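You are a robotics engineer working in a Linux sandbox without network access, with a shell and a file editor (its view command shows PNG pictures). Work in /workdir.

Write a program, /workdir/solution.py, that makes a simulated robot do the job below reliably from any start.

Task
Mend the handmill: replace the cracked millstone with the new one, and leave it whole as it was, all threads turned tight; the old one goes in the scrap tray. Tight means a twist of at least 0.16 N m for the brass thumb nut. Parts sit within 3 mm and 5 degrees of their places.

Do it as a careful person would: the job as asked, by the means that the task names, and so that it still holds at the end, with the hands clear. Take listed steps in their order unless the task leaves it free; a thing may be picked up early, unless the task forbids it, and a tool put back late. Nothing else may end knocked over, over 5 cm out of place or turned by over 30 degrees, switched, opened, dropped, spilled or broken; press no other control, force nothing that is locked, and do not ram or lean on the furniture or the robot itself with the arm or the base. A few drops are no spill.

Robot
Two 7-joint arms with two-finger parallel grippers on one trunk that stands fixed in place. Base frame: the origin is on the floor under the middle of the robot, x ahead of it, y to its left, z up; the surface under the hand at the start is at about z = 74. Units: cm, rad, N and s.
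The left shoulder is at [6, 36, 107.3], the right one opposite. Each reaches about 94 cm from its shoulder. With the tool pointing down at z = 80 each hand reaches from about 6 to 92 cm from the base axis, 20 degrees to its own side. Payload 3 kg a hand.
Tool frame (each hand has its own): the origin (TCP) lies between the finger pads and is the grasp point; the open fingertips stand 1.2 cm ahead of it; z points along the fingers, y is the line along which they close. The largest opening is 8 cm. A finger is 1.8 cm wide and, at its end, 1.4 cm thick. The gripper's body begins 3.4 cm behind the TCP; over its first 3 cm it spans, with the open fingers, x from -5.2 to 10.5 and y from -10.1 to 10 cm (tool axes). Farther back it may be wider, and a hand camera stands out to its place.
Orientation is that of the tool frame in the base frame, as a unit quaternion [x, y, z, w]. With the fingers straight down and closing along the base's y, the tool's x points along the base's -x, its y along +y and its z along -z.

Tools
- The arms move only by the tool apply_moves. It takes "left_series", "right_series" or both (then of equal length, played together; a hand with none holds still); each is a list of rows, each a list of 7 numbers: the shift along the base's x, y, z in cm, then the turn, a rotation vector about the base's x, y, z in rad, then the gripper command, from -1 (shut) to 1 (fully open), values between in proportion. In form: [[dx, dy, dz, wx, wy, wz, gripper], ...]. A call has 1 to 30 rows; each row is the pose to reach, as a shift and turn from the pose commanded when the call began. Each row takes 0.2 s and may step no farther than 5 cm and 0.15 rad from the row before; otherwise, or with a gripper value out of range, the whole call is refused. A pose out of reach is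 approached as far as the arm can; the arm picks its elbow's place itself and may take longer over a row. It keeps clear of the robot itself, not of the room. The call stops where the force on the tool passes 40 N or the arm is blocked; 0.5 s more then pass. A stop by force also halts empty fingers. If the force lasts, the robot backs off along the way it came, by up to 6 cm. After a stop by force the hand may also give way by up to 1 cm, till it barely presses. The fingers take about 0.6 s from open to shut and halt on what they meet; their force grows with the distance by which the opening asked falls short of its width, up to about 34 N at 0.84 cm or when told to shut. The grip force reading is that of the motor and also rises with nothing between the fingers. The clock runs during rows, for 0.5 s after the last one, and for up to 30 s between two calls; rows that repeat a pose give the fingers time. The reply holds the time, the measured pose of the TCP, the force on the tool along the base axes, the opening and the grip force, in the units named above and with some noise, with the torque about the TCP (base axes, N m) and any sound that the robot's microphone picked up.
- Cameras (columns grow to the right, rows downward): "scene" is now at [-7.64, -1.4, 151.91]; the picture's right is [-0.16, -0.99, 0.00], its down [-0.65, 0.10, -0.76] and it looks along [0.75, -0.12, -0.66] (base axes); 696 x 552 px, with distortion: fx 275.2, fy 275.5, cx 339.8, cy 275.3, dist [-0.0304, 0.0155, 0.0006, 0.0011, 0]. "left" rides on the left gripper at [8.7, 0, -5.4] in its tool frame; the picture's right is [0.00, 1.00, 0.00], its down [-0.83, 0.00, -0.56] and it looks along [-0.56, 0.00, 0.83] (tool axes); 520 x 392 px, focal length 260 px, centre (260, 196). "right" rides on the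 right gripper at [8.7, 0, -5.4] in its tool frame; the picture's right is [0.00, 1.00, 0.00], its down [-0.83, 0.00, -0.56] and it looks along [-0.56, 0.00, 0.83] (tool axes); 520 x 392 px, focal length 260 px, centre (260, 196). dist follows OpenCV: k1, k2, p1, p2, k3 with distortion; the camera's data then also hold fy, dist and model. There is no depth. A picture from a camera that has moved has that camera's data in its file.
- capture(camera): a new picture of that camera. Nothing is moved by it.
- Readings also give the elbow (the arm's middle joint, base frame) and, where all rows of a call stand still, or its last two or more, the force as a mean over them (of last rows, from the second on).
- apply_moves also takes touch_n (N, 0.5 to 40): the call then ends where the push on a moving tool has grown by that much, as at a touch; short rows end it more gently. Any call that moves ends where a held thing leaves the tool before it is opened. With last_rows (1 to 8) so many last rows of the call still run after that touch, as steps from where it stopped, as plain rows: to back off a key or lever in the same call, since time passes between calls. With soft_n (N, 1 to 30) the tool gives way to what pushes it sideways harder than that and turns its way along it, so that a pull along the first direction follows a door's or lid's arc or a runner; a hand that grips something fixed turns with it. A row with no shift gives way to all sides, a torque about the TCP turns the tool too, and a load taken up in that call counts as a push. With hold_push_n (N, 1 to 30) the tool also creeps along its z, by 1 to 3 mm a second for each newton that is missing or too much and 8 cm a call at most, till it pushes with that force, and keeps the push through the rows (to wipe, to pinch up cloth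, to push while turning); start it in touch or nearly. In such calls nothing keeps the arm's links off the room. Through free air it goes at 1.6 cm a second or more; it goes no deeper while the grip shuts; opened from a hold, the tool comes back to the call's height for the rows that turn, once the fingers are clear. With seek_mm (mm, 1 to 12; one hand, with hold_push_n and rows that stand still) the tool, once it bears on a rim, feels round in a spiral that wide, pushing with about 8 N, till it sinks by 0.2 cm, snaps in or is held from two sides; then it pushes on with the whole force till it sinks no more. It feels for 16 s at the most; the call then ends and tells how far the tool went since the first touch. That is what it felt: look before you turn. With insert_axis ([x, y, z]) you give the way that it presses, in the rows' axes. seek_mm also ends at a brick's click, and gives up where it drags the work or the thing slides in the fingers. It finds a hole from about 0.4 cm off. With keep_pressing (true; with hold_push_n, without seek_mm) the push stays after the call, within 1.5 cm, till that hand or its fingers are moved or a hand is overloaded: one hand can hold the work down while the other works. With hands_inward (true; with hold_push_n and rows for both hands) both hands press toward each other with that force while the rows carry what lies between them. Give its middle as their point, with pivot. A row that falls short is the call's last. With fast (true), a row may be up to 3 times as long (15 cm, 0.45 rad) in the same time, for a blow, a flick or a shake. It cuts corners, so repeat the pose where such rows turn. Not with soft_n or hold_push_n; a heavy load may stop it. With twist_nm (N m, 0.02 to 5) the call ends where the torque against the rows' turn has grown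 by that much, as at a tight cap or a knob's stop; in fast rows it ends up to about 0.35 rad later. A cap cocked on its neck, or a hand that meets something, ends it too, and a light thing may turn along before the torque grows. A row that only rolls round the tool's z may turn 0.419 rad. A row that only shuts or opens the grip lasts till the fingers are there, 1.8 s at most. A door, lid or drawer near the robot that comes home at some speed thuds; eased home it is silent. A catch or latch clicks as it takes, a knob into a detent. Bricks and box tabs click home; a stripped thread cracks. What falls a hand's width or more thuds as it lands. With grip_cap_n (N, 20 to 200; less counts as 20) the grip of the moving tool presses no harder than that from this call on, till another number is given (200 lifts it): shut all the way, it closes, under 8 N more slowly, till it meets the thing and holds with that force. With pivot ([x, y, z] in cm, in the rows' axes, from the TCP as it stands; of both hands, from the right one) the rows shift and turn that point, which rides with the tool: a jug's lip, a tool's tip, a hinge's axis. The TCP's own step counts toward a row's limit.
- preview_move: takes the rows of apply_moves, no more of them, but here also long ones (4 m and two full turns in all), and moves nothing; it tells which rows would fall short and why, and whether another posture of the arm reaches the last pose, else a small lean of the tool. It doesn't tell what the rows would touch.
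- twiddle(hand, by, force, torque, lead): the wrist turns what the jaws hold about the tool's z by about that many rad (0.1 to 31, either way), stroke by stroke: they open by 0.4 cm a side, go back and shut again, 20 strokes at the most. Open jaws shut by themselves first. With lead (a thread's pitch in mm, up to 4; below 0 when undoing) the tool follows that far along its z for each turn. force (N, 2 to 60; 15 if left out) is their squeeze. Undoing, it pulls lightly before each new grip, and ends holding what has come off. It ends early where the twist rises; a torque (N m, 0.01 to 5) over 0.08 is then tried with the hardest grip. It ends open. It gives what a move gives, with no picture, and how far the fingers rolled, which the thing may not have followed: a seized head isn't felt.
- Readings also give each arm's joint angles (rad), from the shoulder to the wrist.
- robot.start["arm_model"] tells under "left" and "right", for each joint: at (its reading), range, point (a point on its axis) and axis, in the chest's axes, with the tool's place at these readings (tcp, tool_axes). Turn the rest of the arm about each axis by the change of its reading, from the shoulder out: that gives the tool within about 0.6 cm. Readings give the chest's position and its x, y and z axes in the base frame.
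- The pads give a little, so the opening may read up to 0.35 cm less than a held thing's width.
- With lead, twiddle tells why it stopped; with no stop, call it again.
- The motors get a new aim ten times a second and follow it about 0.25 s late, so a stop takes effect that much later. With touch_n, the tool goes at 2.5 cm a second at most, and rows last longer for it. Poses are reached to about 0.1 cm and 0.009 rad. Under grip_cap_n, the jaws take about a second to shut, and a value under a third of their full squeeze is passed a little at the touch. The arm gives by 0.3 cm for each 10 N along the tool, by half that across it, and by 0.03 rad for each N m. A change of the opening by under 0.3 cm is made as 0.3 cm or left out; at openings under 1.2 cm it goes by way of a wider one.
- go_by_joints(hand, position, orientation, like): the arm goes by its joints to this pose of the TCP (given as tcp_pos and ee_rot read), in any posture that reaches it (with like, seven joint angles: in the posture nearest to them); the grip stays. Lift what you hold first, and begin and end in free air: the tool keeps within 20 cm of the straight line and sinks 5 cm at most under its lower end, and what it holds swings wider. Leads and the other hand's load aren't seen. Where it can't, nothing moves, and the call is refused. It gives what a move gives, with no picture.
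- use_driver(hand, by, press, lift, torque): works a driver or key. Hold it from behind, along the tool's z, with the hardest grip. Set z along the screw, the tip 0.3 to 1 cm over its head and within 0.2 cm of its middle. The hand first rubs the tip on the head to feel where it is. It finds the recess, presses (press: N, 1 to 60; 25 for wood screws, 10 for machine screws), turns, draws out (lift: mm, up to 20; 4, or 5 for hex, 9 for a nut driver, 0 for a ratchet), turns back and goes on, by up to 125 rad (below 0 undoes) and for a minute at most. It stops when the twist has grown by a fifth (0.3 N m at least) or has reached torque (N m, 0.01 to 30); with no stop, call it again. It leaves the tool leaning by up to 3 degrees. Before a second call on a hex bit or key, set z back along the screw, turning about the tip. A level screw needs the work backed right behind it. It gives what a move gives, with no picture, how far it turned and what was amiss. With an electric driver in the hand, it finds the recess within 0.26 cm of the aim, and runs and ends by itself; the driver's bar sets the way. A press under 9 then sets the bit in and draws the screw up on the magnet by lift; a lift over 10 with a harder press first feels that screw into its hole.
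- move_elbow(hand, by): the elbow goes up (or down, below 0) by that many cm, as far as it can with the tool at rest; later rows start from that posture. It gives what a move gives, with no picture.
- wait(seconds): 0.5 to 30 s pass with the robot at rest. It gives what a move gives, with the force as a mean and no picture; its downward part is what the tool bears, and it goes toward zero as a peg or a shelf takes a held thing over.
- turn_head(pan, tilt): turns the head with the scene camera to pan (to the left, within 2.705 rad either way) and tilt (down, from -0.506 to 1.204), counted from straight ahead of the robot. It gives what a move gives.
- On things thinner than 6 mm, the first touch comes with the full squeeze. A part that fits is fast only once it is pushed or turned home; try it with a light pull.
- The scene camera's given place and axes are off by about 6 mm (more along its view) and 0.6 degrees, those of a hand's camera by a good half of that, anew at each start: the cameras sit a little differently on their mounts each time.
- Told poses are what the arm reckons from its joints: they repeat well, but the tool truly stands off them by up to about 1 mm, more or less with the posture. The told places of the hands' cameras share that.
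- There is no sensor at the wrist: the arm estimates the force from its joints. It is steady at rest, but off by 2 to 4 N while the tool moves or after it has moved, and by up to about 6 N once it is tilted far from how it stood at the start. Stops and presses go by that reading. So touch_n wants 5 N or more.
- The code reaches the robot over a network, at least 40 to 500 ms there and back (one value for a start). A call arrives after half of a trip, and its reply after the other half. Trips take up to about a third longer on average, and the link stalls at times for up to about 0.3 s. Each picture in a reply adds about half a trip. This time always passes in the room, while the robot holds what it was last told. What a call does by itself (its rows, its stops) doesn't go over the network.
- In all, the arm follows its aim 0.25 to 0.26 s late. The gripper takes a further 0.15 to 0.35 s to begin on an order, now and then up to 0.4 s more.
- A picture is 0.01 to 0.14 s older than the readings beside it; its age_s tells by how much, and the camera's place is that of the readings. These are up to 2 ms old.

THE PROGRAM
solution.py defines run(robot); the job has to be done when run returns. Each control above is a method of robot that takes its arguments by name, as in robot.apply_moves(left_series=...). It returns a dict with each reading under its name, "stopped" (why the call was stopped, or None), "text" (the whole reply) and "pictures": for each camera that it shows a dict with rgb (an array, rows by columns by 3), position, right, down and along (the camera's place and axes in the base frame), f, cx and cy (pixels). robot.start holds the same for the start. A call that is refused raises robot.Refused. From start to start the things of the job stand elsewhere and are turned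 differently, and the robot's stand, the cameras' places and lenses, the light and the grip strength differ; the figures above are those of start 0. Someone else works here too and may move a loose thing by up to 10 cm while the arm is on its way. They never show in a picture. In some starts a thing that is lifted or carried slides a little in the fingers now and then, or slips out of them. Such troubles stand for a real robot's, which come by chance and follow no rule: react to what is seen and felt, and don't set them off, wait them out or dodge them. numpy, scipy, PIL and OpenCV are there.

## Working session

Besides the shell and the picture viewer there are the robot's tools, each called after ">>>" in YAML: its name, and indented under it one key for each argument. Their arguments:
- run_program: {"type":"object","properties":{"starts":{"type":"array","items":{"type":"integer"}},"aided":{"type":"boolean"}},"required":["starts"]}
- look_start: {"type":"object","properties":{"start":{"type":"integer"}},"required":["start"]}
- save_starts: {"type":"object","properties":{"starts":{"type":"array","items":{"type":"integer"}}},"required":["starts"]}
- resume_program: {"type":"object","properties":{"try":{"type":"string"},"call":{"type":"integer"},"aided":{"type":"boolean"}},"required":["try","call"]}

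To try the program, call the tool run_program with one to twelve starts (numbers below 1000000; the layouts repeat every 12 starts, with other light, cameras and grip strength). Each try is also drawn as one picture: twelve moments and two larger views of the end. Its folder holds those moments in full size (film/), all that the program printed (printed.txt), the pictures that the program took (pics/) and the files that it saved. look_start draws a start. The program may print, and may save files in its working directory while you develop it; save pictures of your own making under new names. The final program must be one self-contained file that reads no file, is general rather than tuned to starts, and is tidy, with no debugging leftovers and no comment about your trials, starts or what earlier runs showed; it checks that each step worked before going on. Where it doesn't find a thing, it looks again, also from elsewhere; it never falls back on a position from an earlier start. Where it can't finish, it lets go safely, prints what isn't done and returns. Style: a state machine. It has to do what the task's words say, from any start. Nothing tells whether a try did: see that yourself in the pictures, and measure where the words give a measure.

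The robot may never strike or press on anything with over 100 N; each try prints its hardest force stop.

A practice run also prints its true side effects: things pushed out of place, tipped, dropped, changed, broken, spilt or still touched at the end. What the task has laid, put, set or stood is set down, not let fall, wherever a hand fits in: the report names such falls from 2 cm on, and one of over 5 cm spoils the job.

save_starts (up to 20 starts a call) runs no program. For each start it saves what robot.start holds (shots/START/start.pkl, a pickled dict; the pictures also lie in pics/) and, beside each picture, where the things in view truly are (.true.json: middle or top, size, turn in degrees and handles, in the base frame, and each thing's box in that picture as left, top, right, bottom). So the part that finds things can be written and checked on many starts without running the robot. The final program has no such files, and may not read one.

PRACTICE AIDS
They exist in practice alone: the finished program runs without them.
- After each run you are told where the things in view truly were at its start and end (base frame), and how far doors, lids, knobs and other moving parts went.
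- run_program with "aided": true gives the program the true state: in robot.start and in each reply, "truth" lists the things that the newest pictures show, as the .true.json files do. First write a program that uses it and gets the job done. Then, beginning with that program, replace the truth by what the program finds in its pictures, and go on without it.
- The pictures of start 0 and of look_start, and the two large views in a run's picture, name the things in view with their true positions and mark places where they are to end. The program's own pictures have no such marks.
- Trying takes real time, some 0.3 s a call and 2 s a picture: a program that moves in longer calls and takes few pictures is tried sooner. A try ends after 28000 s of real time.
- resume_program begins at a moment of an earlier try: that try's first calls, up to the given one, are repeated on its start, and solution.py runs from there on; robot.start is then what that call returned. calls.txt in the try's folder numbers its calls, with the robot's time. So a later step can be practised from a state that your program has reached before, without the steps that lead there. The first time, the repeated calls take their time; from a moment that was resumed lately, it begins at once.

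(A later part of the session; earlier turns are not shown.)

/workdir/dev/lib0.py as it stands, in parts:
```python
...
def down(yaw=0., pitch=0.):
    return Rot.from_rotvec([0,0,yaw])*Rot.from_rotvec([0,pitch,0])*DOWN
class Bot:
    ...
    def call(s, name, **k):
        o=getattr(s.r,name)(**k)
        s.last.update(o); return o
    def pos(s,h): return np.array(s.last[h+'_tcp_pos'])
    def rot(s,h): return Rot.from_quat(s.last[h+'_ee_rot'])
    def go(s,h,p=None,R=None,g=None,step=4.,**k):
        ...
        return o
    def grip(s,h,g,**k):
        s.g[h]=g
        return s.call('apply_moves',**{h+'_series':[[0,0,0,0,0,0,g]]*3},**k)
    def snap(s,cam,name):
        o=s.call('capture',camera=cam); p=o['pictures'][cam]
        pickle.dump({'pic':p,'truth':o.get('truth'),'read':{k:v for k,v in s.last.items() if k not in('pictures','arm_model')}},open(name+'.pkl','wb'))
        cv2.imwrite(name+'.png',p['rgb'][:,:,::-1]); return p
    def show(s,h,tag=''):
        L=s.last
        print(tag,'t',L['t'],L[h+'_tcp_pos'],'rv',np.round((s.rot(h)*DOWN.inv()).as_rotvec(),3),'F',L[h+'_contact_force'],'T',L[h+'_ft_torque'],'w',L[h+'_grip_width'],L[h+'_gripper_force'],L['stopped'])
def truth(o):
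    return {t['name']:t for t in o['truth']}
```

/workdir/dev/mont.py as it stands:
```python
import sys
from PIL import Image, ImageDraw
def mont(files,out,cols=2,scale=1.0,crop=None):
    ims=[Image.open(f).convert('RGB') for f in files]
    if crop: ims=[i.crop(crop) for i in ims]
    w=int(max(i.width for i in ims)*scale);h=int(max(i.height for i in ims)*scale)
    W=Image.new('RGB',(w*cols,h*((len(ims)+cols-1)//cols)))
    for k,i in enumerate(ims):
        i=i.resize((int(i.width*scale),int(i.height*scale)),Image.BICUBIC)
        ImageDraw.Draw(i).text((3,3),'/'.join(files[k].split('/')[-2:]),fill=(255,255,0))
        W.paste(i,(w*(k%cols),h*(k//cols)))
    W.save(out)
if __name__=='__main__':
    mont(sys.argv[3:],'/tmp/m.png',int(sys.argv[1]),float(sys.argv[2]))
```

View /tmp/m.png

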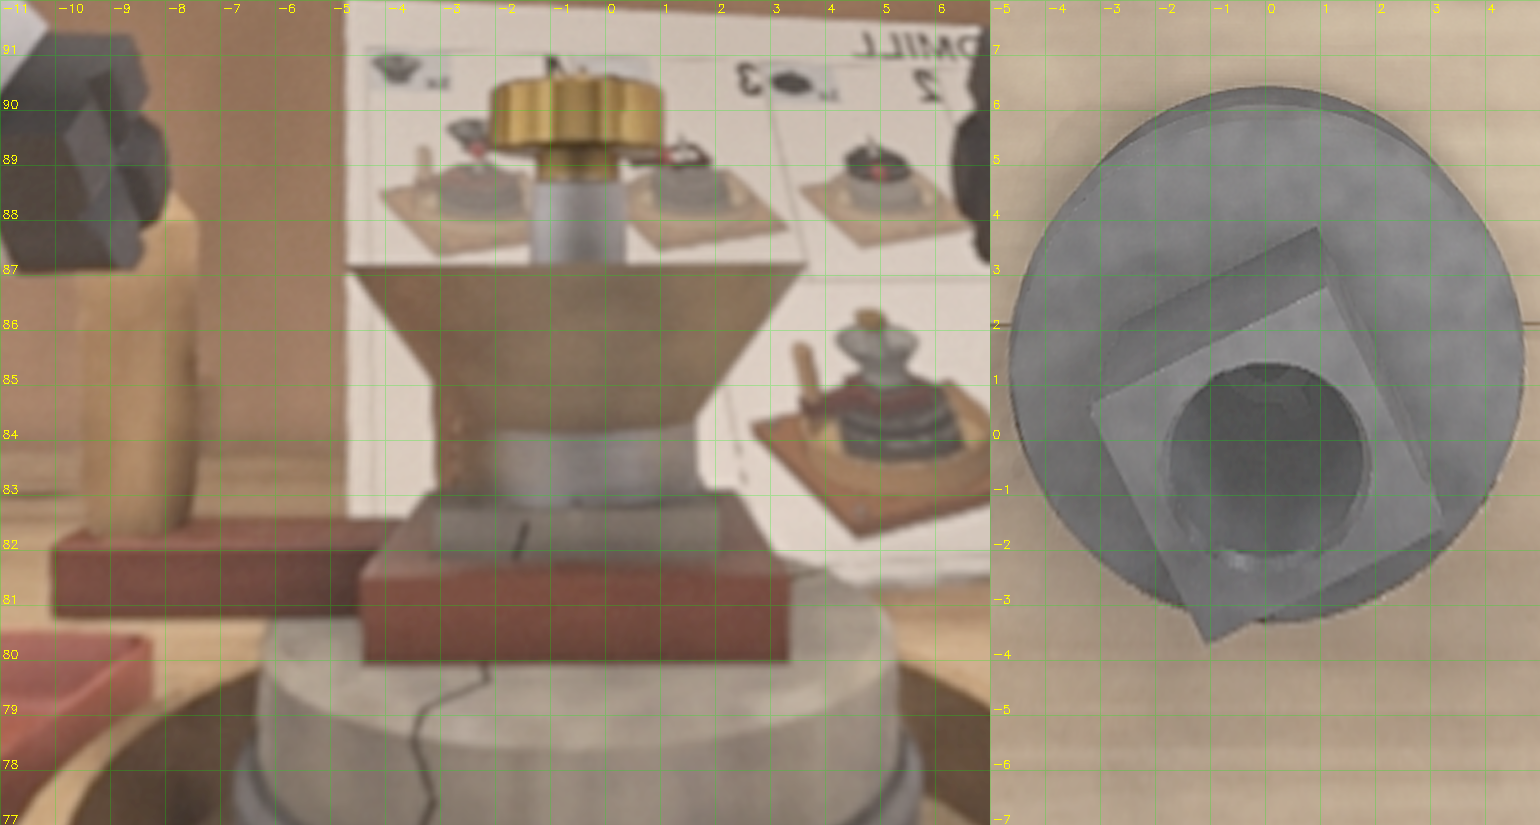

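```bash
cd /workdir && cat dev/lib0.py > solution.py; cat >> solution.py <<'EOF'
def G(w): return w/4-1
def run(robot):
    b=Bot(robot); T=truth(robot.start); h='right'
    c=np.array(T['brass thumb nut']['centre']); c[2]=0
    def tr(n):
        o=b.call('capture',camera=h); print('   ',truth(o).get(n))
    b.go(h,c+[0,0,96],down(),g=G(5)); b.show(h)
    b.go(h,c+[0,0,90.1],down()); b.show(h)
    b.go(h,c+[0,0,90.1],down()); b.show(h)
    b.grip(h,-1); b.show(h,'grip'); b.snap(h,'n0')
    for i in range(8):
        o=b.call('twiddle',hand=h,by=-6.28,force=25,lead=-1.5)
        print([l for l in o['text'].split('\n') if not l.startswith(('left','chest','head'))], [k for k in o.keys() if not k.startswith(('left','right'))])
        b.show(h,'tw'); tr('brass thumb nut')
        if o[h+'_grip_width']<3.4: break
    b.g[h]=-1
    b.go(h,b.pos(h)+[0,0,3]); b.show(h); b.snap(h,'n1')
EOF
```

```text
(no output)
```

>>> run_program:
  starts: [3]
  aided: true

```text
start 3: the program ran to its end; ended at 241 s after 21 calls; force stops 0; side effects: pw quern nut is still touched; picture: runs/003_start3/film.png
truly, at the start (base frame, cm): new millstone middle [73.1, 25.9, 76.2], turned -154.0 degrees; wooden handmill crank middle [73.0, -3.0, 84.9], turned -90.0 degrees; tin handmill hopper middle [73.0, 0.0, 85.8], turned -90.0 degrees; brass thumb nut middle [73.0, 0.0, 89.7], turned -90.0 degrees; cracked millstone middle [73.0, 0.0, 81.2], turned -90.0 degrees; scrap top [78.0, -21.7, 74.4], turned -87.0 degrees; scrap tray middle [78.0, -21.7, 75.3], turned -87.0 degrees
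truly, at the end (base frame, cm): new millstone middle [73.1, 25.9, 76.2], turned -154.0 degrees; wooden handmill crank middle [73.0, -3.0, 84.9], turned -90.0 degrees; tin handmill hopper middle [73.0, 0.0, 85.8], turned -90.0 degrees; brass thumb nut middle [73.0, 0.0, 94.1], turned 130.0 degrees; cracked millstone middle [73.0, 0.0, 81.2], turned -90.0 degrees; scrap top [78.0, -21.7, 74.4], turned -87.0 degrees; scrap tray middle [78.0, -21.7, 75.3], turned -87.0 degrees; handmill leaflet middle [107.1, 9.8, 87.3], turned -102.0 degrees
'right_contact_force: [-0.2, -0.5, 0.3]', 'right_mean force: [-0.21, -0.43, 0.23]', 'right_ft_torque: [0.0, -0.13, -0.08]', 'right_grip_width: 4.85', 'right_gripper_force: 0.0', 'right_joint angles: [0.168, 0.922, 0.504, 1.187, -0.426, 1.129, -2.457]', 'right_elbow: [34.4, -27.1, 120.7]', 'fingers rolled: -6.283', 'strokes: 3'] ['stopped', 'text', 't', 'chest position', 'chest axes', 'head pan, tilt', 'fingers rolled', 'strokes', 'truth', 'pictures']
tw t 183.5 [72.95, 0.01, 90.74] rv [-0.    -0.022  3.136] F [-0.2, -0.5, 0.3] T [0.0, -0.13, -0.08] w 4.85 0.0 None
    {'name': 'brass thumb nut', 'centre': [73.0, 0.0, 90.4], 'size': [3.2, 3.2, 1.7], 'yaw': -100.0, 'tilt': 0, 'foot_top_z': [89.5, 91.2]}
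['t: 219.6', 'right_tcp_pos: [72.94, 0.01, 90.84]', 'right_ee_rot: [1.0, -0.004, -0.002, -0.005]', 'right_contact_force: [0.3, 0.2, 0.7]', 'right_mean force: [0.35, 0.19, 0.7]', 'right_ft_torque: [-0.04, 0.14, 0.07]', 'right_grip_width: 4.85', 'right_gripper_force: 0.0', 'right_joint angles: [0.173, 0.923, 0.501, 1.176, -0.422, 1.141, -2.456]', 'right_elbow: [34.41, -26.99, 120.6]', 'fingers rolled: -6.283', 'strokes: 3'] ['stopped', 'text', 't', 'chest position', 'chest axes', 'head pan, tilt', 'fingers rolled', 'strokes', 'truth', 'pictures']
tw t 219.6 [72.94, 0.01, 90.84] rv [ 0.006 -0.016  3.134] F [0.3, 0.2, 0.7] T [-0.04, 0.14, 0.07] w 4.85 0.0 None
    {'name': 'brass thumb nut', 'centre': [73.0, 0.0, 90.5], 'size': [3.2, 3.2, 1.7], 'yaw': -100.0, 'tilt': 0, 'foot_top_z': [89.6, 91.3]}
['t: 239.3', 'right_tcp_pos: [73.02, 0.09, 91.36]', 'right_ee_rot: [0.907, 0.421, -0.001, -0.005]', 'right_contact_force: [-0.6, 0.6, -0.3]', 'right_ft_torque: [-0.1, -0.12, -0.01]', 'right_grip_width: 3.12', 'right_gripper_force: 21.8', 'right_joint angles: [0.106, 0.962, 0.628, 1.155, -0.536, 1.183, -3.29]', 'right_elbow: [34.99, -27.99, 119.9]', 'fingers rolled: -4.014', 'strokes: 2', 'stopped: it has come off its thread and is still held'] ['stopped', 'text', 't', 'chest position', 'chest axes', 'head pan, tilt', 'fingers rolled', 'strokes', 'truth', 'pictures']
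tw t 239.3 [73.02, 0.09, 91.36] rv [-0.003  0.013 -2.272] F [-0.6, 0.6, -0.3] T [-0.1, -0.12, -0.01] w 3.12 21.8 it has come off its thread and is still held
    {'name': 'brass thumb nut', 'centre': [73.0, 0.0, 91.0], 'size': [3.2, 3.2, 1.7], 'yaw': 130.0, 'tilt': 1, 'foot_top_z': [90.1, 91.9]}
 t 240.6 [73.02, 0.02, 94.42] rv [-0.005  0.013 -2.272] F [0.1, -0.2, -0.3] T [0.05, 0.13, 0.04] w 3.12 36.4 None
```

```bash
cd /workdir; grep -v "^\['t" runs/003_start3/printed.txt | cut -c1-220; grep -o "fingers rolled.*\] \[" runs/003_start3/printed.txt; python3 dev/mont.py 2 1.3 runs/003_start3/n0.png runs/003_start3/n1.png
```

```text
 t 2.2 [72.99, 0.01, 96.0] rv [-0.002  0.    -0.002] F [-0.8, -0.2, 1.7] T [0.08, 0.0, -0.02] w 5.0 0.2 None
 t 3.4 [73.04, 0.04, 90.11] rv [0. 0. 0.] F [0.8, -0.8, 1.0] T [0.05, 0.28, -0.03] w 5.0 0.0 None
 t 4.3 [73.04, 0.03, 90.11] rv [0. 0. 0.] F [0.9, -1.0, 0.7] T [0.03, 0.25, 0.01] w 5.0 0.2 None
grip t 6.0 [73.04, 0.03, 90.11] rv [0. 0. 0.] F [0.9, -0.9, 0.7] T [0.03, 0.24, 0.01] w 3.15 37.6 None
tw t 40.0 [72.98, 0.01, 90.18] rv [-0.00e+00 -3.00e-03  3.13e+00] F [-0.6, -0.6, 1.5] T [0.17, -0.13, 0.07] w 4.85 0.0 None
    {'name': 'brass thumb nut', 'centre': [73.0, 0.0, 89.9], 'size': [3.2, 3.2, 1.7], 'yaw': -100.0, 'tilt': 0, 'foot_top_z': [89.0, 90.7]}
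tw t 76.4 [73.01, 0.02, 90.3] rv [-0.009 -0.     3.13 ] F [0.5, -0.2, 0.6] T [-0.03, 0.08, 0.06] w 4.83 0.0 None
    {'name': 'brass thumb nut', 'centre': [73.0, 0.0, 90.0], 'size': [3.2, 3.2, 1.7], 'yaw': -100.0, 'tilt': 0, 'foot_top_z': [89.1, 90.8]}
tw t 112.0 [72.98, -0.0, 90.42] rv [-0.013 -0.016  3.13 ] F [-1.5, 0.7, 0.6] T [-0.05, -0.06, 0.07] w 4.85 0.0 None
    {'name': 'brass thumb nut', 'centre': [73.0, 0.0, 90.1], 'size': [3.2, 3.2, 1.7], 'yaw': -100.0, 'tilt': 0, 'foot_top_z': [89.3, 91.0]}
tw t 147.6 [72.95, 0.01, 90.56] rv [-0.006 -0.019  3.132] F [-0.2, 0.2, 0.6] T [-0.02, 0.02, 0.16] w 4.85 0.1 None
    {'name': 'brass thumb nut', 'centre': [73.0, 0.0, 90.2], 'size': [3.2, 3.2, 1.7], 'yaw': -100.0, 'tilt': 0, 'foot_top_z': [89.4, 91.1]}
tw t 183.5 [72.95, 0.01, 90.74] rv [-0.    -0.022  3.136] F [-0.2, -0.5, 0.3] T [0.0, -0.13, -0.08] w 4.85 0.0 None
    {'name': 'brass thumb nut', 'centre': [73.0, 0.0, 90.4], 'size': [3.2, 3.2, 1.7], 'yaw': -100.0, 'tilt': 0, 'foot_top_z': [89.5, 91.2]}
tw t 219.6 [72.94, 0.01, 90.84] rv [ 0.006 -0.016  3.134] F [0.3, 0.2, 0.7] T [-0.04, 0.14, 0.07] w 4.85 0.0 None
    {'name': 'brass thumb nut', 'centre': [73.0, 0.0, 90.5], 'size': [3.2, 3.2, 1.7], 'yaw': -100.0, 'tilt': 0, 'foot_top_z': [89.6, 91.3]}
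tw t 239.3 [73.02, 0.09, 91.36] rv [-0.003  0.013 -2.272] F [-0.6, 0.6, -0.3] T [-0.1, -0.12, -0.01] w 3.12 21.8 it has come off its thread and is still held
    {'name': 'brass thumb nut', 'centre': [73.0, 0.0, 91.0], 'size': [3.2, 3.2, 1.7], 'yaw': 130.0, 'tilt': 1, 'foot_top_z': [90.1, 91.9]}
 t 240.6 [73.02, 0.02, 94.42] rv [-0.005  0.013 -2.272] F [0.1, -0.2, -0.3] T [0.05, 0.13, 0.04] w 3.12 36.4 None
fingers rolled: -6.283', 'strokes: 4'] [
fingers rolled: -6.283', 'strokes: 3'] [
fingers rolled: -6.283', 'strokes: 3'] [
fingers rolled: -6.283', 'strokes: 3'] [
fingers rolled: -6.283', 'strokes: 3'] [
fingers rolled: -6.283', 'strokes: 3'] [
fingers rolled: -4.014', 'strokes: 2', 'stopped: it has come off its thread and is still held'] [
```

View /tmp/m.png

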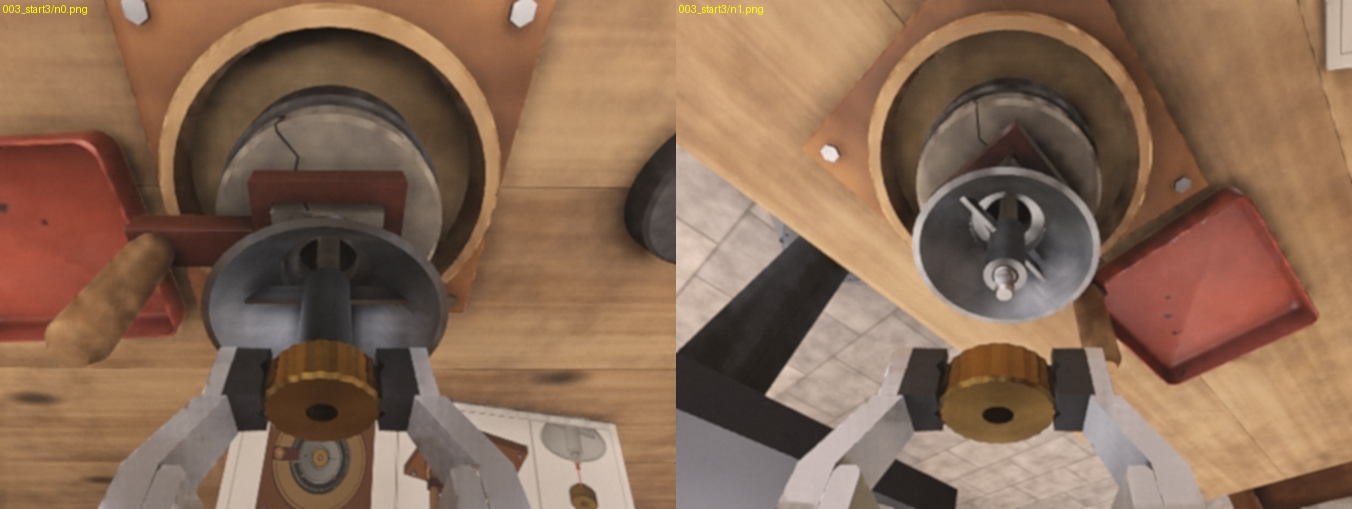

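```bash
cd /workdir && cat dev/lib0.py > solution.py; cat >> solution.py <<'EOF'
def G(w): return w/4-1
def run(robot):
    b=Bot(robot); h='right'; b.g[h]=-1
    c=np.array([73,0,0.])
    def tr(n,name):
        b.snap(h,name); print('   ',truth(b.last).get(n))
    def put(p,z,R,n,name,w):
        p=np.array([*p,0.])
        b.go(h,p+[0,0,b.pos(h)[2]],R); b.go(h,p+[0,0,z+0.8],R); b.show(h,'above')
        b.go(h,p+[0,0,z-0.5],R,step=0.1,touch_n=6); b.show(h,'touch')
        b.grip(h,G(w)); b.show(h,'open'); b.go(h,p+[0,0,z+7],R); tr(n,name)
    b.go(h,c+[0,0,96],down()); tr('tin handmill hopper','h0')
    put([58,-22],74+1.25,down(),'brass thumb nut','n2',5)
    b.go(h,[58,-22,96],down()); b.go(h,c+[0,0,96],down(),g=G(3.5))
    b.go(h,c+[0,0,88.2],down()); b.show(h); b.grip(h,-1); b.show(h,'grip'); tr('tin handmill hopper','h1')
    b.go(h,c+[0,0,98],down(),step=1); b.show(h,'lift'); tr('tin handmill hopper','h2')
    put([58,-32],88.2-8.8,down(),'tin handmill hopper','h3',3.5)
    b.go(h,[58,-32,96],down()); b.go(h,c+[0,0,96],down(),g=1); tr('wooden handmill crank','c0')
    b.go(h,c+[6,0,94],down()); tr('wooden handmill crank','c1')
    b.go(h,c+[-10,0,94],down(0,-0.7)); b.go(h,c+[-8,0,89],down(0,-0.7)); tr('wooden handmill crank','c2')
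    print(b.last['truth'])
    b.go(h,c+[-8,0,96],down());b.go(h,c+[0,0,96],down())
EOF
```

```text
(no output)
```

>>> resume_program:
  try: "003_start3"
  call: 21
  aided: true

```text
start 3: the program ran to its end; ended at 322 s after 52 calls; force stops 0; side effects: none; picture: runs/004_start3/film.png
truly, at the start (base frame, cm): new millstone middle [73.1, 25.9, 76.2], turned -154.0 degrees; wooden handmill crank middle [73.0, -3.0, 84.9], turned -90.0 degrees; tin handmill hopper middle [73.0, 0.0, 85.8], turned -90.0 degrees; brass thumb nut middle [73.0, 0.0, 89.7], turned -90.0 degrees; cracked millstone middle [73.0, 0.0, 81.2], turned -90.0 degrees; scrap top [78.0, -21.7, 74.4], turned -87.0 degrees; scrap tray middle [78.0, -21.7, 75.3], turned -87.0 degrees
truly, at the end (base frame, cm): new millstone middle [73.1, 25.9, 76.2], turned -154.0 degrees; wooden handmill crank middle [73.0, -3.0, 84.9], turned -90.0 degrees; tin handmill hopper middle [73.0, 0.0, 85.8], turned -90.0 degrees; brass thumb nut middle [69.8, -6.5, 79.1], turned 136.0 degrees; cracked millstone middle [73.0, 0.0, 81.2], turned -90.0 degrees; scrap top [78.0, -21.7, 74.4], turned -87.0 degrees; scrap tray middle [78.0, -21.7, 75.3], turned -87.0 degrees; handmill leaflet middle [107.1, 9.8, 87.3], turned -102.0 degrees
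[70.19, -4.79, 91.9] rv [ 0.027 -0.011 -1.615] F [0.0, 0.5, 1.0] T [-0.1, 0.07, 0.14] w 0.0 27.3 None
    {'name': 'tin handmill hopper', 'centre': [73.0, 0.0, 85.8], 'size': [8.4, 8.4, 6.0], 'yaw': -90.0, 'tilt': 0, 'foot_top_z': [82.8, 88.8]}
lift t 283.6 [70.19, -4.78, 91.9] rv [ 0.027 -0.011 -1.615] F [0.0, 0.5, 1.0] T [-0.09, 0.05, 0.15] w 0.0 27.4 None
    {'name': 'tin handmill hopper', 'centre': [73.0, 0.0, 85.8], 'size': [8.4, 8.4, 6.0], 'yaw': -90.0, 'tilt': 0, 'foot_top_z': [82.8, 88.8]}
above t 285.9 [70.19, -4.78, 91.9] rv [ 0.027 -0.011 -1.615] F [0.0, 0.5, 1.0] T [-0.1, 0.06, 0.15] w 0.0 27.4 None
touch t 310.8 [68.13, -8.99, 90.33] rv [ 0.049 -0.036 -1.573] F [-0.1, 0.4, 1.9] T [-0.1, 0.01, 0.0] w 0.0 27.5 None
open t 312.5 [68.14, -8.99, 90.33] rv [ 0.049 -0.036 -1.573] F [-0.2, 0.4, 1.9] T [-0.11, 0.0, 0.01] w 3.5 0.1 None
    {'name': 'tin handmill hopper', 'centre': [73.0, 0.0, 85.8], 'size': [8.4, 8.4, 6.0], 'yaw': -90.0, 'tilt': 0, 'foot_top_z': [82.8, 88.8]}
    {'name': 'wooden handmill crank', 'centre': [73.0, -3.0, 84.9], 'size': [12.5, 6.6, 7.5], 'yaw': -90.0, 'tilt': 0, 'foot_top_z': [81.2, 88.7]}
    {'name': 'wooden handmill crank', 'centre': [73.0, -3.0, 84.9], 'size': [12.5, 6.6, 7.5], 'yaw': -90.0, 'tilt': 0, 'foot_top_z': [81.2, 88.7]}
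    {'name': 'wooden handmill crank', 'centre': [73.0, -3.0, 84.9], 'size': [12.5, 6.6, 7.5], 'yaw': -90.0, 'tilt': 0, 'foot_top_z': [81.2, 88.7]}
[{'name': 'new millstone', 'centre': [73.1, 25.9, 76.2], 'size': [11.2, 11.2, 4.4], 'yaw': -154.0, 'tilt': 0, 'foot_top_z': [74.0, 78.4]}, {'name': 'wooden handmill crank', 'centre': [73.0, -3.0, 84.9], 'size': [12.5, 6.6, 7.5], 'yaw': -90.0, 'tilt': 0, 'foot_top_z': [81.2, 88.7]}, {'name': 'tin handmill hopper', 'centre': [73.0, 0.0, 85.8], 'size': [8.4, 8.4, 6.0], 'yaw': -90.0, 'tilt': 0, 'foot_top_z': [82.8, 88.8]}, {'name': 'brass thumb nut', 'centre': [69.8, -6.5, 79.1], 'size': [3.2, 3.2, 1.7], 'yaw': 136.0, 'tilt': 147, 'foot_top_z': [77.2, 81.1]}, {'name': 'cracked millstone', 'centre': [73.0, 0.0, 81.2], 'size': [11.2, 11.2, 4.4], 'yaw': -90.0, 'tilt': 0, 'foot_top_z': [79.0, 83.4]}, {'name': 'scrap', 'top': [78.0, -21.7, 74.4], 'size': [17.4, 15.4], 'yaw': -87.0}, {'name': 'scrap tray', 'centre': [78.0, -21.7, 75.3], 'size': [18.0, 16.0, 2.6], 'yaw': -87.0, 'tilt': 0, 'foot_top_z': [74.0, 76.6]}, {'name': 'handmill leaflet', 'centre': [107.1, 9.8, 87.3], 'size': [42.0, 19.3, 26.5], 'yaw': -102.0, 'tilt': 0, 'foot_top_z': [74.0, 100.5]}]
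```

```bash
cd /workdir; D=$(ls -d runs/* | tail -1); echo $D; python3 dev/mont.py 3 1.1 $D/{h0,n2,h1,h2,h3,c0,c1,c2}.png
```

```text
runs/004_start3
```

View /tmp/m.png

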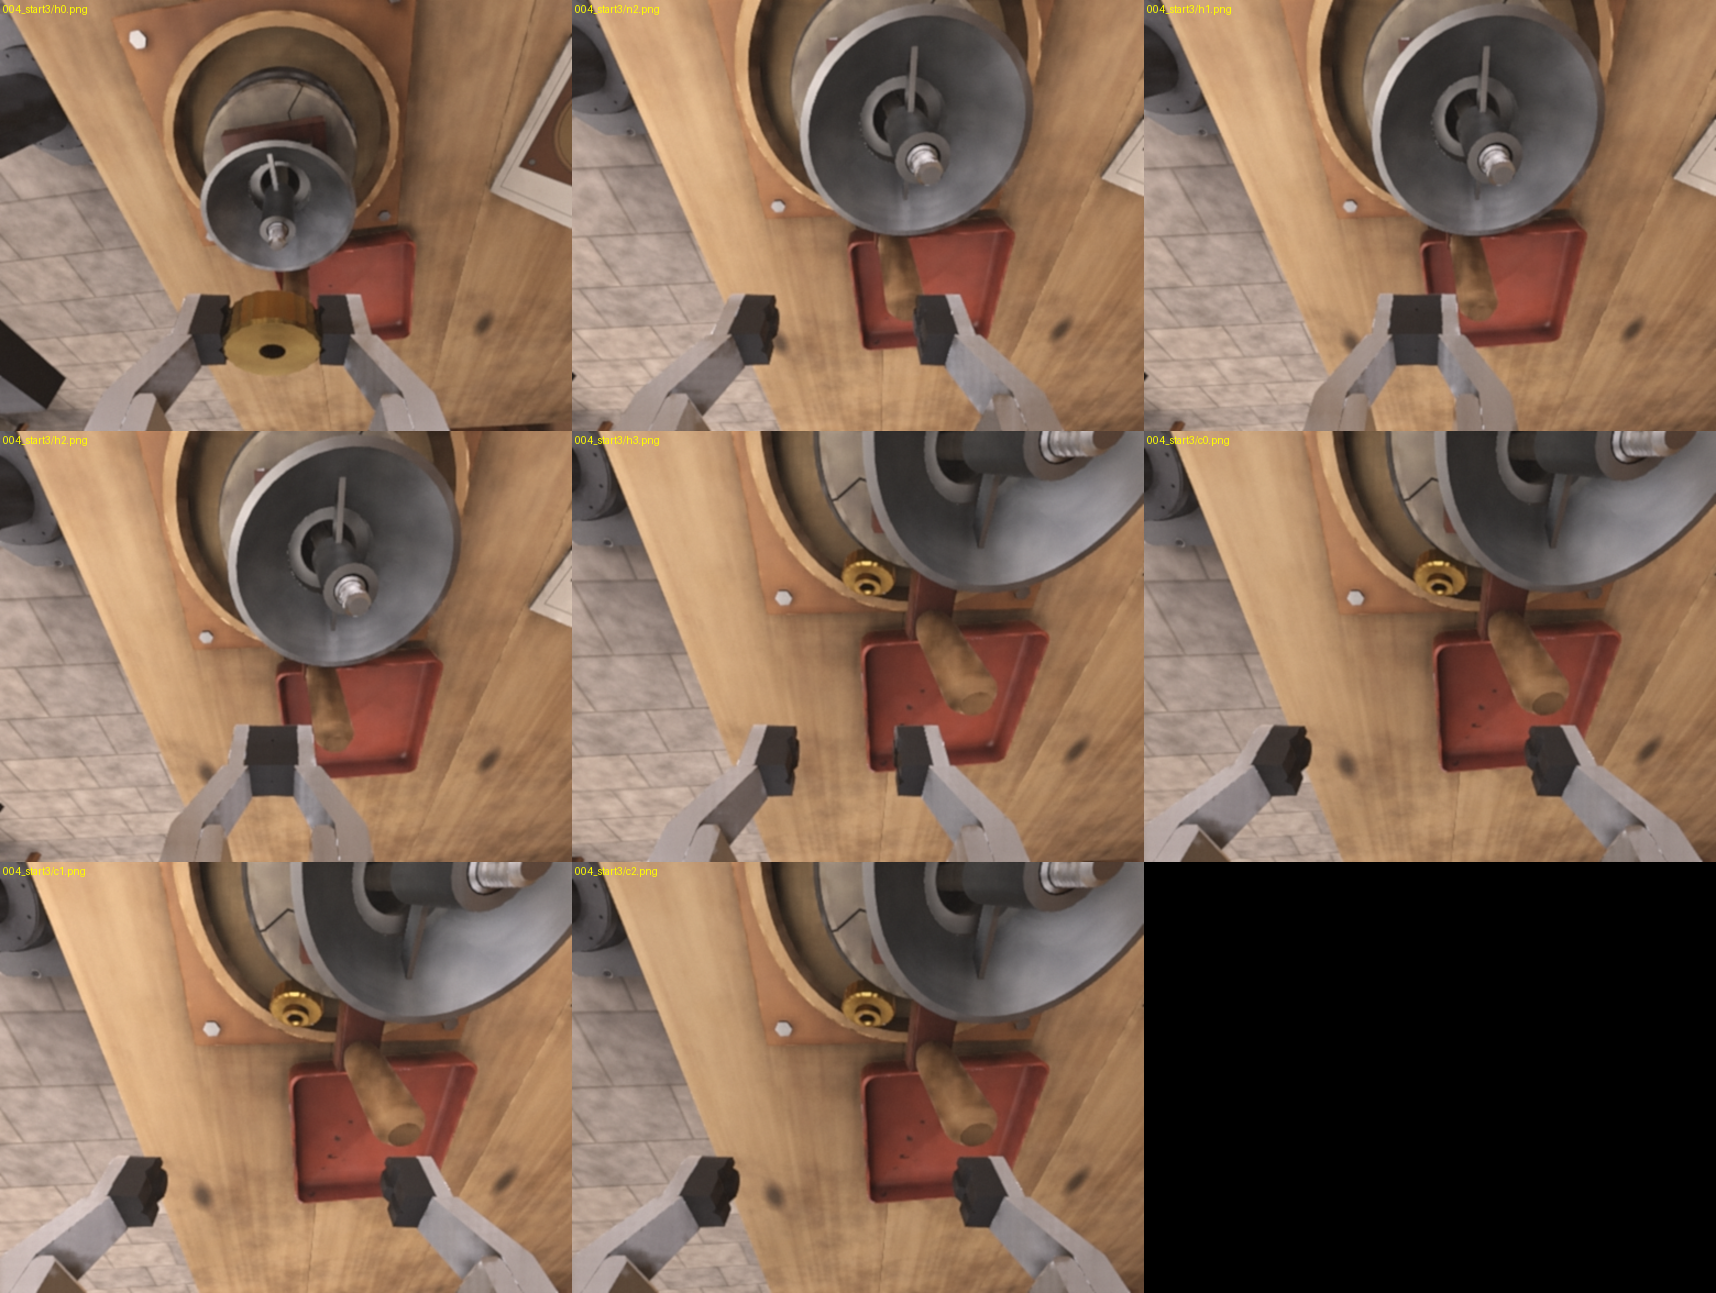

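```bash
cd /workdir && head -8 runs/004_start3/printed.txt | cut -c1-250; python3 - <<'EOF'
s=open('/workdir/dev/lib0.py').read()
s=s.replace("    def grip(s,h","""    def yaw(s,h):
        x=s.rot(h).apply([-1,0,0]); a=np.arctan2(x[1],x[0])
        q=s.last[h+'_joint angles'][6]; est=(q-0.4)*(1 if h=='left' else -1)
        return a+2*np.pi*np.round((est-a)/(2*np.pi))
    def roll(s,h,yaw,dz=0,**k):
        d=yaw-s.yaw(h); n=int(max(1,np.ceil(abs(d)/0.4)))
        return s.call('apply_moves',**{h+'_series':[[0,0,dz*(i+1)/n,0,0,float(d*(i+1)/n),s.g[h]] for i in range(n)]},**k)
    def grip(s,h""")
open('/workdir/dev/lib0.py','w').write(s)
t=open('/workdir/solution.py').read()
t=t[t.index('def G(w)'):].replace("    b.go(h,c+[0,0,96],down()); tr('tin handmill hopper','h0')","    b.roll(h,0); b.show(h,'rolled'); b.go(h,c+[0,0,96],down()); tr('tin handmill hopper','h0')")
open('/workdir/solution.py','w').write(s+t)
EOF
```

```text
    {'name': 'tin handmill hopper', 'centre': [73.0, 0.0, 85.8], 'size': [8.4, 8.4, 6.0], 'yaw': -90.0, 'tilt': 0, 'foot_top_z': [82.8, 88.8]}
above t 246.7 [72.88, -0.28, 94.73] rv [-0.002  0.009 -1.708] F [-0.9, 0.5, -0.7] T [0.11, -0.1, -0.03] w 3.12 36.3 None
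touch t 274.3 [70.19, -4.78, 91.91] rv [ 0.027 -0.011 -1.615] F [0.0, 0.4, 0.1] T [-0.09, 0.07, 0.15] w 3.12 36.8 None
open t 275.9 [70.19, -4.79, 91.91] rv [ 0.027 -0.011 -1.615] F [0.1, 0.5, 1.0] T [-0.1, 0.07, 0.16] w 5.03 0.1 None
    {'name': 'brass thumb nut', 'centre': [69.8, -6.5, 79.1], 'size': [3.2, 3.2, 1.7], 'yaw': 136.0, 'tilt': 147, 'foot_top_z': [77.2, 81.1]}
 t 280.6 [70.19, -4.78, 91.9] rv [ 0.027 -0.011 -1.615] F [0.0, 0.4, 1.0] T [-0.09, 0.06, 0.15] w 3.52 0.1 None
grip t 282.3 [70.19, -4.79, 91.9] rv [ 0.027 -0.011 -1.615] F [0.0, 0.5, 1.0] T [-0.1, 0.07, 0.14] w 0.0 27.3 None
    {'name': 'tin handmill hopper', 'centre': [73.0, 0.0, 85.8], 'size': [8.4, 8.4, 6.0], 'yaw': -90.0, 'tilt': 0, 'foot_top_z': [82.8, 88.8]}
```

>>> resume_program:
  try: "003_start3"
  call: 21
  aided: true

```text
start 3: the program ran to its end; ended at 293 s after 32 calls; force stops 0; side effects: none; picture: runs/005_start3/film.png
truly, at the start (base frame, cm): new millstone middle [73.1, 25.9, 76.2], turned -154.0 degrees; wooden handmill crank middle [73.0, -3.0, 84.9], turned -90.0 degrees; tin handmill hopper middle [73.0, 0.0, 85.8], turned -90.0 degrees; brass thumb nut middle [73.0, 0.0, 89.7], turned -90.0 degrees; cracked millstone middle [73.0, 0.0, 81.2], turned -90.0 degrees; scrap top [78.0, -21.7, 74.4], turned -87.0 degrees; scrap tray middle [78.0, -21.7, 75.3], turned -87.0 degrees
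truly, at the end (base frame, cm): new millstone middle [73.1, 25.9, 76.2], turned -154.0 degrees; wooden handmill crank middle [73.0, -3.0, 84.9], turned -90.0 degrees; tin handmill hopper middle [58.0, -32.0, 77.0], turned -91.0 degrees; brass thumb nut middle [58.1, -22.0, 74.8], turned -100.0 degrees; cracked millstone middle [73.0, 0.0, 81.2], turned -90.0 degrees; scrap top [78.0, -21.7, 74.4], turned -87.0 degrees; scrap tray middle [78.0, -21.7, 75.3], turned -87.0 degrees; handmill leaflet middle [107.1, 9.8, 87.3], turned -102.0 degrees
] w 1.8 37.0 None
    {'name': 'tin handmill hopper', 'centre': [73.0, -0.1, 95.6], 'size': [8.4, 8.4, 6.0], 'yaw': -91.0, 'tilt': 0, 'foot_top_z': [92.5, 98.6]}
above t 272.6 [58.04, -32.03, 80.22] rv [ 0.002 -0.004  0.004] F [-0.2, -0.3, -0.3] T [0.05, -0.01, -0.05] w 1.8 36.5 None
STOP stopped in row 12 (right hand): the force on the tool changed by as much as was asked; the commanded pose now lies on the row's line, as far along as the tool got
touch t 275.8 [58.05, -31.97, 79.4] rv [ 0.002  0.    -0.006] F [-0.4, -0.2, 1.2] T [0.01, 0.02, -0.04] w 1.8 36.4 stopped in row 12 (right hand): the force on the tool changed by as much as was asked; the commanded pose now lies on the row's line, as far along as the tool got
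open t 277.5 [58.05, -31.98, 79.4] rv [ 0.002  0.    -0.006] F [-0.2, -0.1, 1.1] T [0.03, 0.01, -0.07] w 3.5 0.1 None
    {'name': 'tin handmill hopper', 'centre': [58.0, -32.0, 77.0], 'size': [8.4, 8.4, 6.0], 'yaw': -91.0, 'tilt': 0, 'foot_top_z': [74.0, 80.0]}
    {'name': 'wooden handmill crank', 'centre': [73.0, -3.0, 84.9], 'size': [12.5, 6.6, 7.5], 'yaw': -90.0, 'tilt': 0, 'foot_top_z': [81.2, 88.7]}
    {'name': 'wooden handmill crank', 'centre': [73.0, -3.0, 84.9], 'size': [12.5, 6.6, 7.5], 'yaw': -90.0, 'tilt': 0, 'foot_top_z': [81.2, 88.7]}
    {'name': 'wooden handmill crank', 'centre': [73.0, -3.0, 84.9], 'size': [12.5, 6.6, 7.5], 'yaw': -90.0, 'tilt': 0, 'foot_top_z': [81.2, 88.7]}
[{'name': 'new millstone', 'centre': [73.1, 25.9, 76.2], 'size': [11.2, 11.2, 4.4], 'yaw': -154.0, 'tilt': 0, 'foot_top_z': [74.0, 78.4]}, {'name': 'wooden handmill crank', 'centre': [73.0, -3.0, 84.9], 'size': [12.5, 6.6, 7.5], 'yaw': -90.0, 'tilt': 0, 'foot_top_z': [81.2, 88.7]}, {'name': 'tin handmill hopper', 'centre': [58.0, -32.0, 77.0], 'size': [8.4, 8.4, 6.0], 'yaw': -91.0, 'tilt': 0, 'foot_top_z': [74.0, 80.0]}, {'name': 'brass thumb nut', 'centre': [58.1, -22.0, 74.8], 'size': [3.2, 3.2, 1.7], 'yaw': -100.0, 'tilt': 0, 'foot_top_z': [74.0, 75.7]}, {'name': 'cracked millstone', 'centre': [73.0, 0.0, 81.2], 'size': [11.2, 11.2, 4.4], 'yaw': -90.0, 'tilt': 0, 'foot_top_z': [79.0, 83.4]}, {'name': 'scrap', 'top': [78.0, -21.7, 74.4], 'size': [17.4, 15.4], 'yaw': -87.0}, {'name': 'scrap tray', 'centre': [78.0, -21.7, 75.3], 'size': [18.0, 16.0, 2.6], 'yaw': -87.0, 'tilt': 0, 'foot_top_z': [74.0, 76.6]}, {'name': 'handmill leaflet', 'centre': [107.1, 9.8, 87.3], 'size': [42.0, 19.3, 26.5], 'yaw': -102.0, 'tilt': 0, 'foot_top_z': [74.0, 100.5]}]
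```

```bash
cd /workdir; D=$(ls -d runs/* | tail -1); echo $D; head -12 $D/printed.txt | cut -c1-200; python3 dev/mont.py 3 1.1 $D/{h0,n2,h1,h2,h3,c0,c1,c2}.png
```

```text
runs/005_start3
rolled t 244.0 [73.03, 0.08, 94.45] rv [-0.01   0.004  0.01 ] F [0.0, 0.1, -0.5] T [-0.16, -0.02, 0.04] w 3.12 36.3 None
    {'name': 'tin handmill hopper', 'centre': [73.0, 0.0, 85.8], 'size': [8.4, 8.4, 6.0], 'yaw': -90.0, 'tilt': 0, 'foot_top_z': [82.8, 88.8]}
above t 250.7 [57.98, -22.12, 76.15] rv [ 0.006  0.    -0.002] F [-0.9, 0.7, -1.0] T [-0.07, -0.06, 0.07] w 3.12 36.5 None
STOP stopped in row 13 (right hand): the force on the tool changed by as much as was asked; the commanded pose now lies on the row's line, as far along as the tool got
touch t 254.1 [58.02, -21.96, 75.26] rv [-0.004  0.    -0.002] F [-1.2, 0.7, 0.2] T [-0.11, -0.12, 0.1] w 3.12 36.5 stopped in row 13 (right hand): the force on the tool changed by as much as was aske
open t 255.8 [58.02, -21.96, 75.26] rv [-0.002  0.    -0.002] F [-1.2, 0.9, 0.2] T [-0.19, -0.17, 0.06] w 5.03 0.0 None
    {'name': 'brass thumb nut', 'centre': [58.1, -22.0, 74.8], 'size': [3.2, 3.2, 1.7], 'yaw': -100.0, 'tilt': 0, 'foot_top_z': [74.0, 75.7]}
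 t 263.1 [73.06, 0.05, 88.21] rv [0.008 0.    0.004] F [0.1, 0.8, 0.5] T [0.01, 0.09, -0.01] w 3.52 0.0 None
grip t 264.8 [73.05, 0.04, 88.2] rv [0.006 0.    0.004] F [0.0, 0.6, 1.0] T [-0.06, 0.0, 0.02] w 1.77 36.8 None
    {'name': 'tin handmill hopper', 'centre': [73.0, 0.0, 85.8], 'size': [8.4, 8.4, 6.0], 'yaw': -90.0, 'tilt': 0, 'foot_top_z': [82.8, 88.8]}
lift t 267.9 [73.0, -0.04, 97.99] rv [-0.004 -0.002 -0.006] F [-0.5, 0.7, -1.3] T [-0.06, 0.0, -0.05] w 1.8 37.0 None
    {'name': 'tin handmill hopper', 'centre': [73.0, -0.1, 95.6], 'size': [8.4, 8.4, 6.0], 'yaw': -91.0, 'tilt': 0, 'foot_top_z': [92.5, 98.6]}
```

View /tmp/m.png

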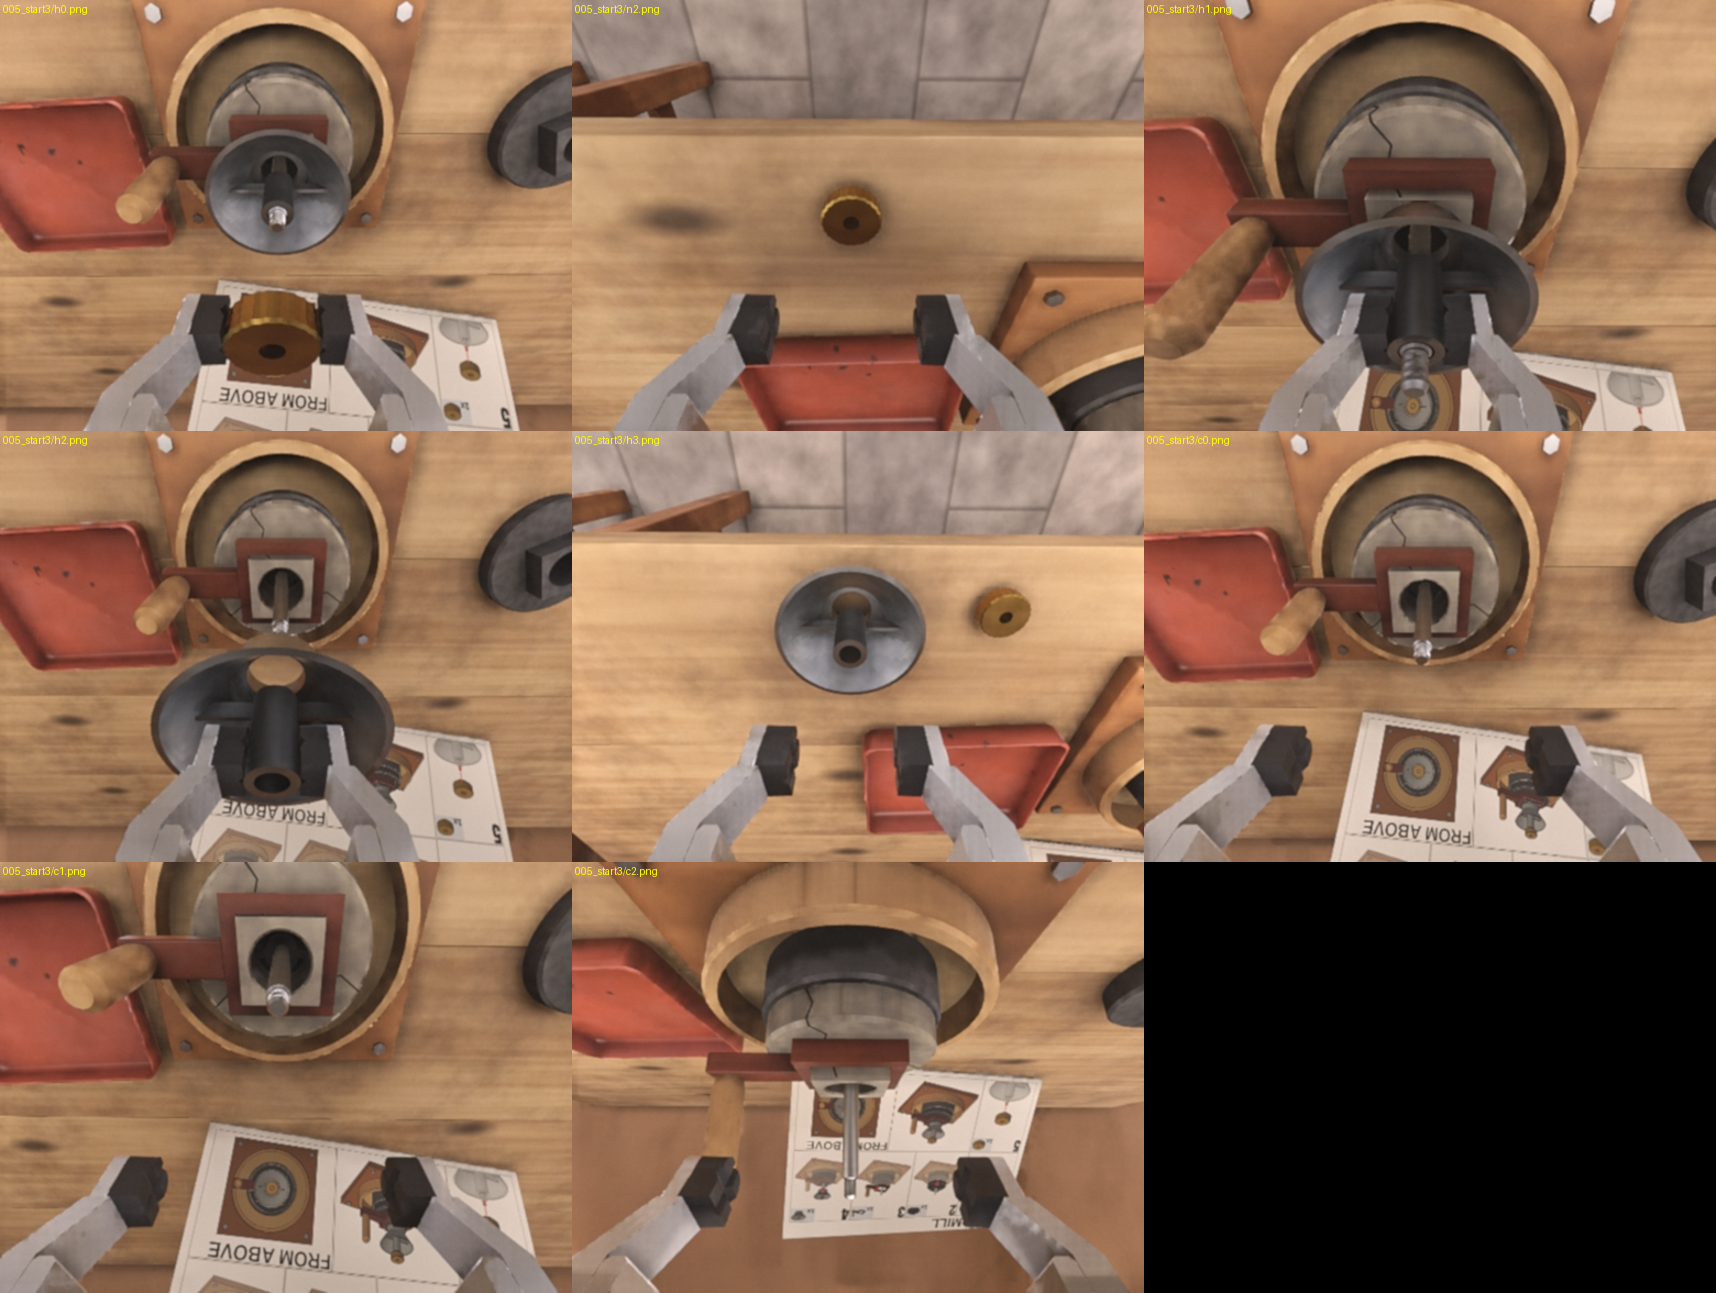

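```bash
cd /workdir && tail -2 runs/005_start3/calls.txt && cat dev/lib0.py > solution.py; cat >> solution.py <<'EOF'
def G(w): return w/4-1
def run(robot):
    b=Bot(robot); h='right'
    c=np.array([73,0,0.])
    def tr(n,name):
        b.snap(h,name); print('   ',truth(b.last).get(n))
    def put(p,z,R,n,name,w):
        p=np.array([*p,0.])
        b.go(h,p+[0,0,b.pos(h)[2]],R); b.go(h,p+[0,0,z+0.8],R)
        b.go(h,p+[0,0,z-0.5],R,step=0.1,touch_n=6); b.show(h,'touch')
        b.grip(h,G(w)); b.go(h,p+[0,0,z+7],R); tr(n,name)
    b.go(h,c+[0,-8,94],down(),g=G(4)); b.go(h,c+[0,-8,87.4],down(),touch_n=8); b.grip(h,-1); b.show(h,'grip'); tr('wooden handmill crank','c3')
    b.go(h,c+[0,-8,99],down(),step=1); b.show(h,'lift'); tr('wooden handmill crank','c4')
    put([57,-12],87.4-7.2,down(),'wooden handmill crank','c5',4)
    b.go(h,[57,-12,100],down(),g=G(5))
    b.go(h,[60,0,102],down())
    b.go('left',[58,24,104],down(-np.pi/2,-0.95)); b.snap('left','hand0')
    b.go('left',[60,40,110],down())
    for dx in [-7,-6,-5,-4,-3,-2.5,-2,-1.5,0,1.5,2,2.5,3,4,5,6,7,8]:
        b.go(h,[b.pos(h)[0],0,92.5],down())
        b.go(h,c+[dx,0,92.5],down(),g=G(7))
        b.go(h,c+[dx,0,88],down(),touch_n=7)
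        o=b.go(h,c+[dx,0,82.8],down(),step=0.25,touch_n=7)
        print('PROBE',dx,np.round(b.pos(h),2),bool(o['stopped']))
    b.go(h,[b.pos(h)[0],0,96],down())
EOF
```

```text
52 291.3 s apply_moves
53 292.6 s apply_moves
```

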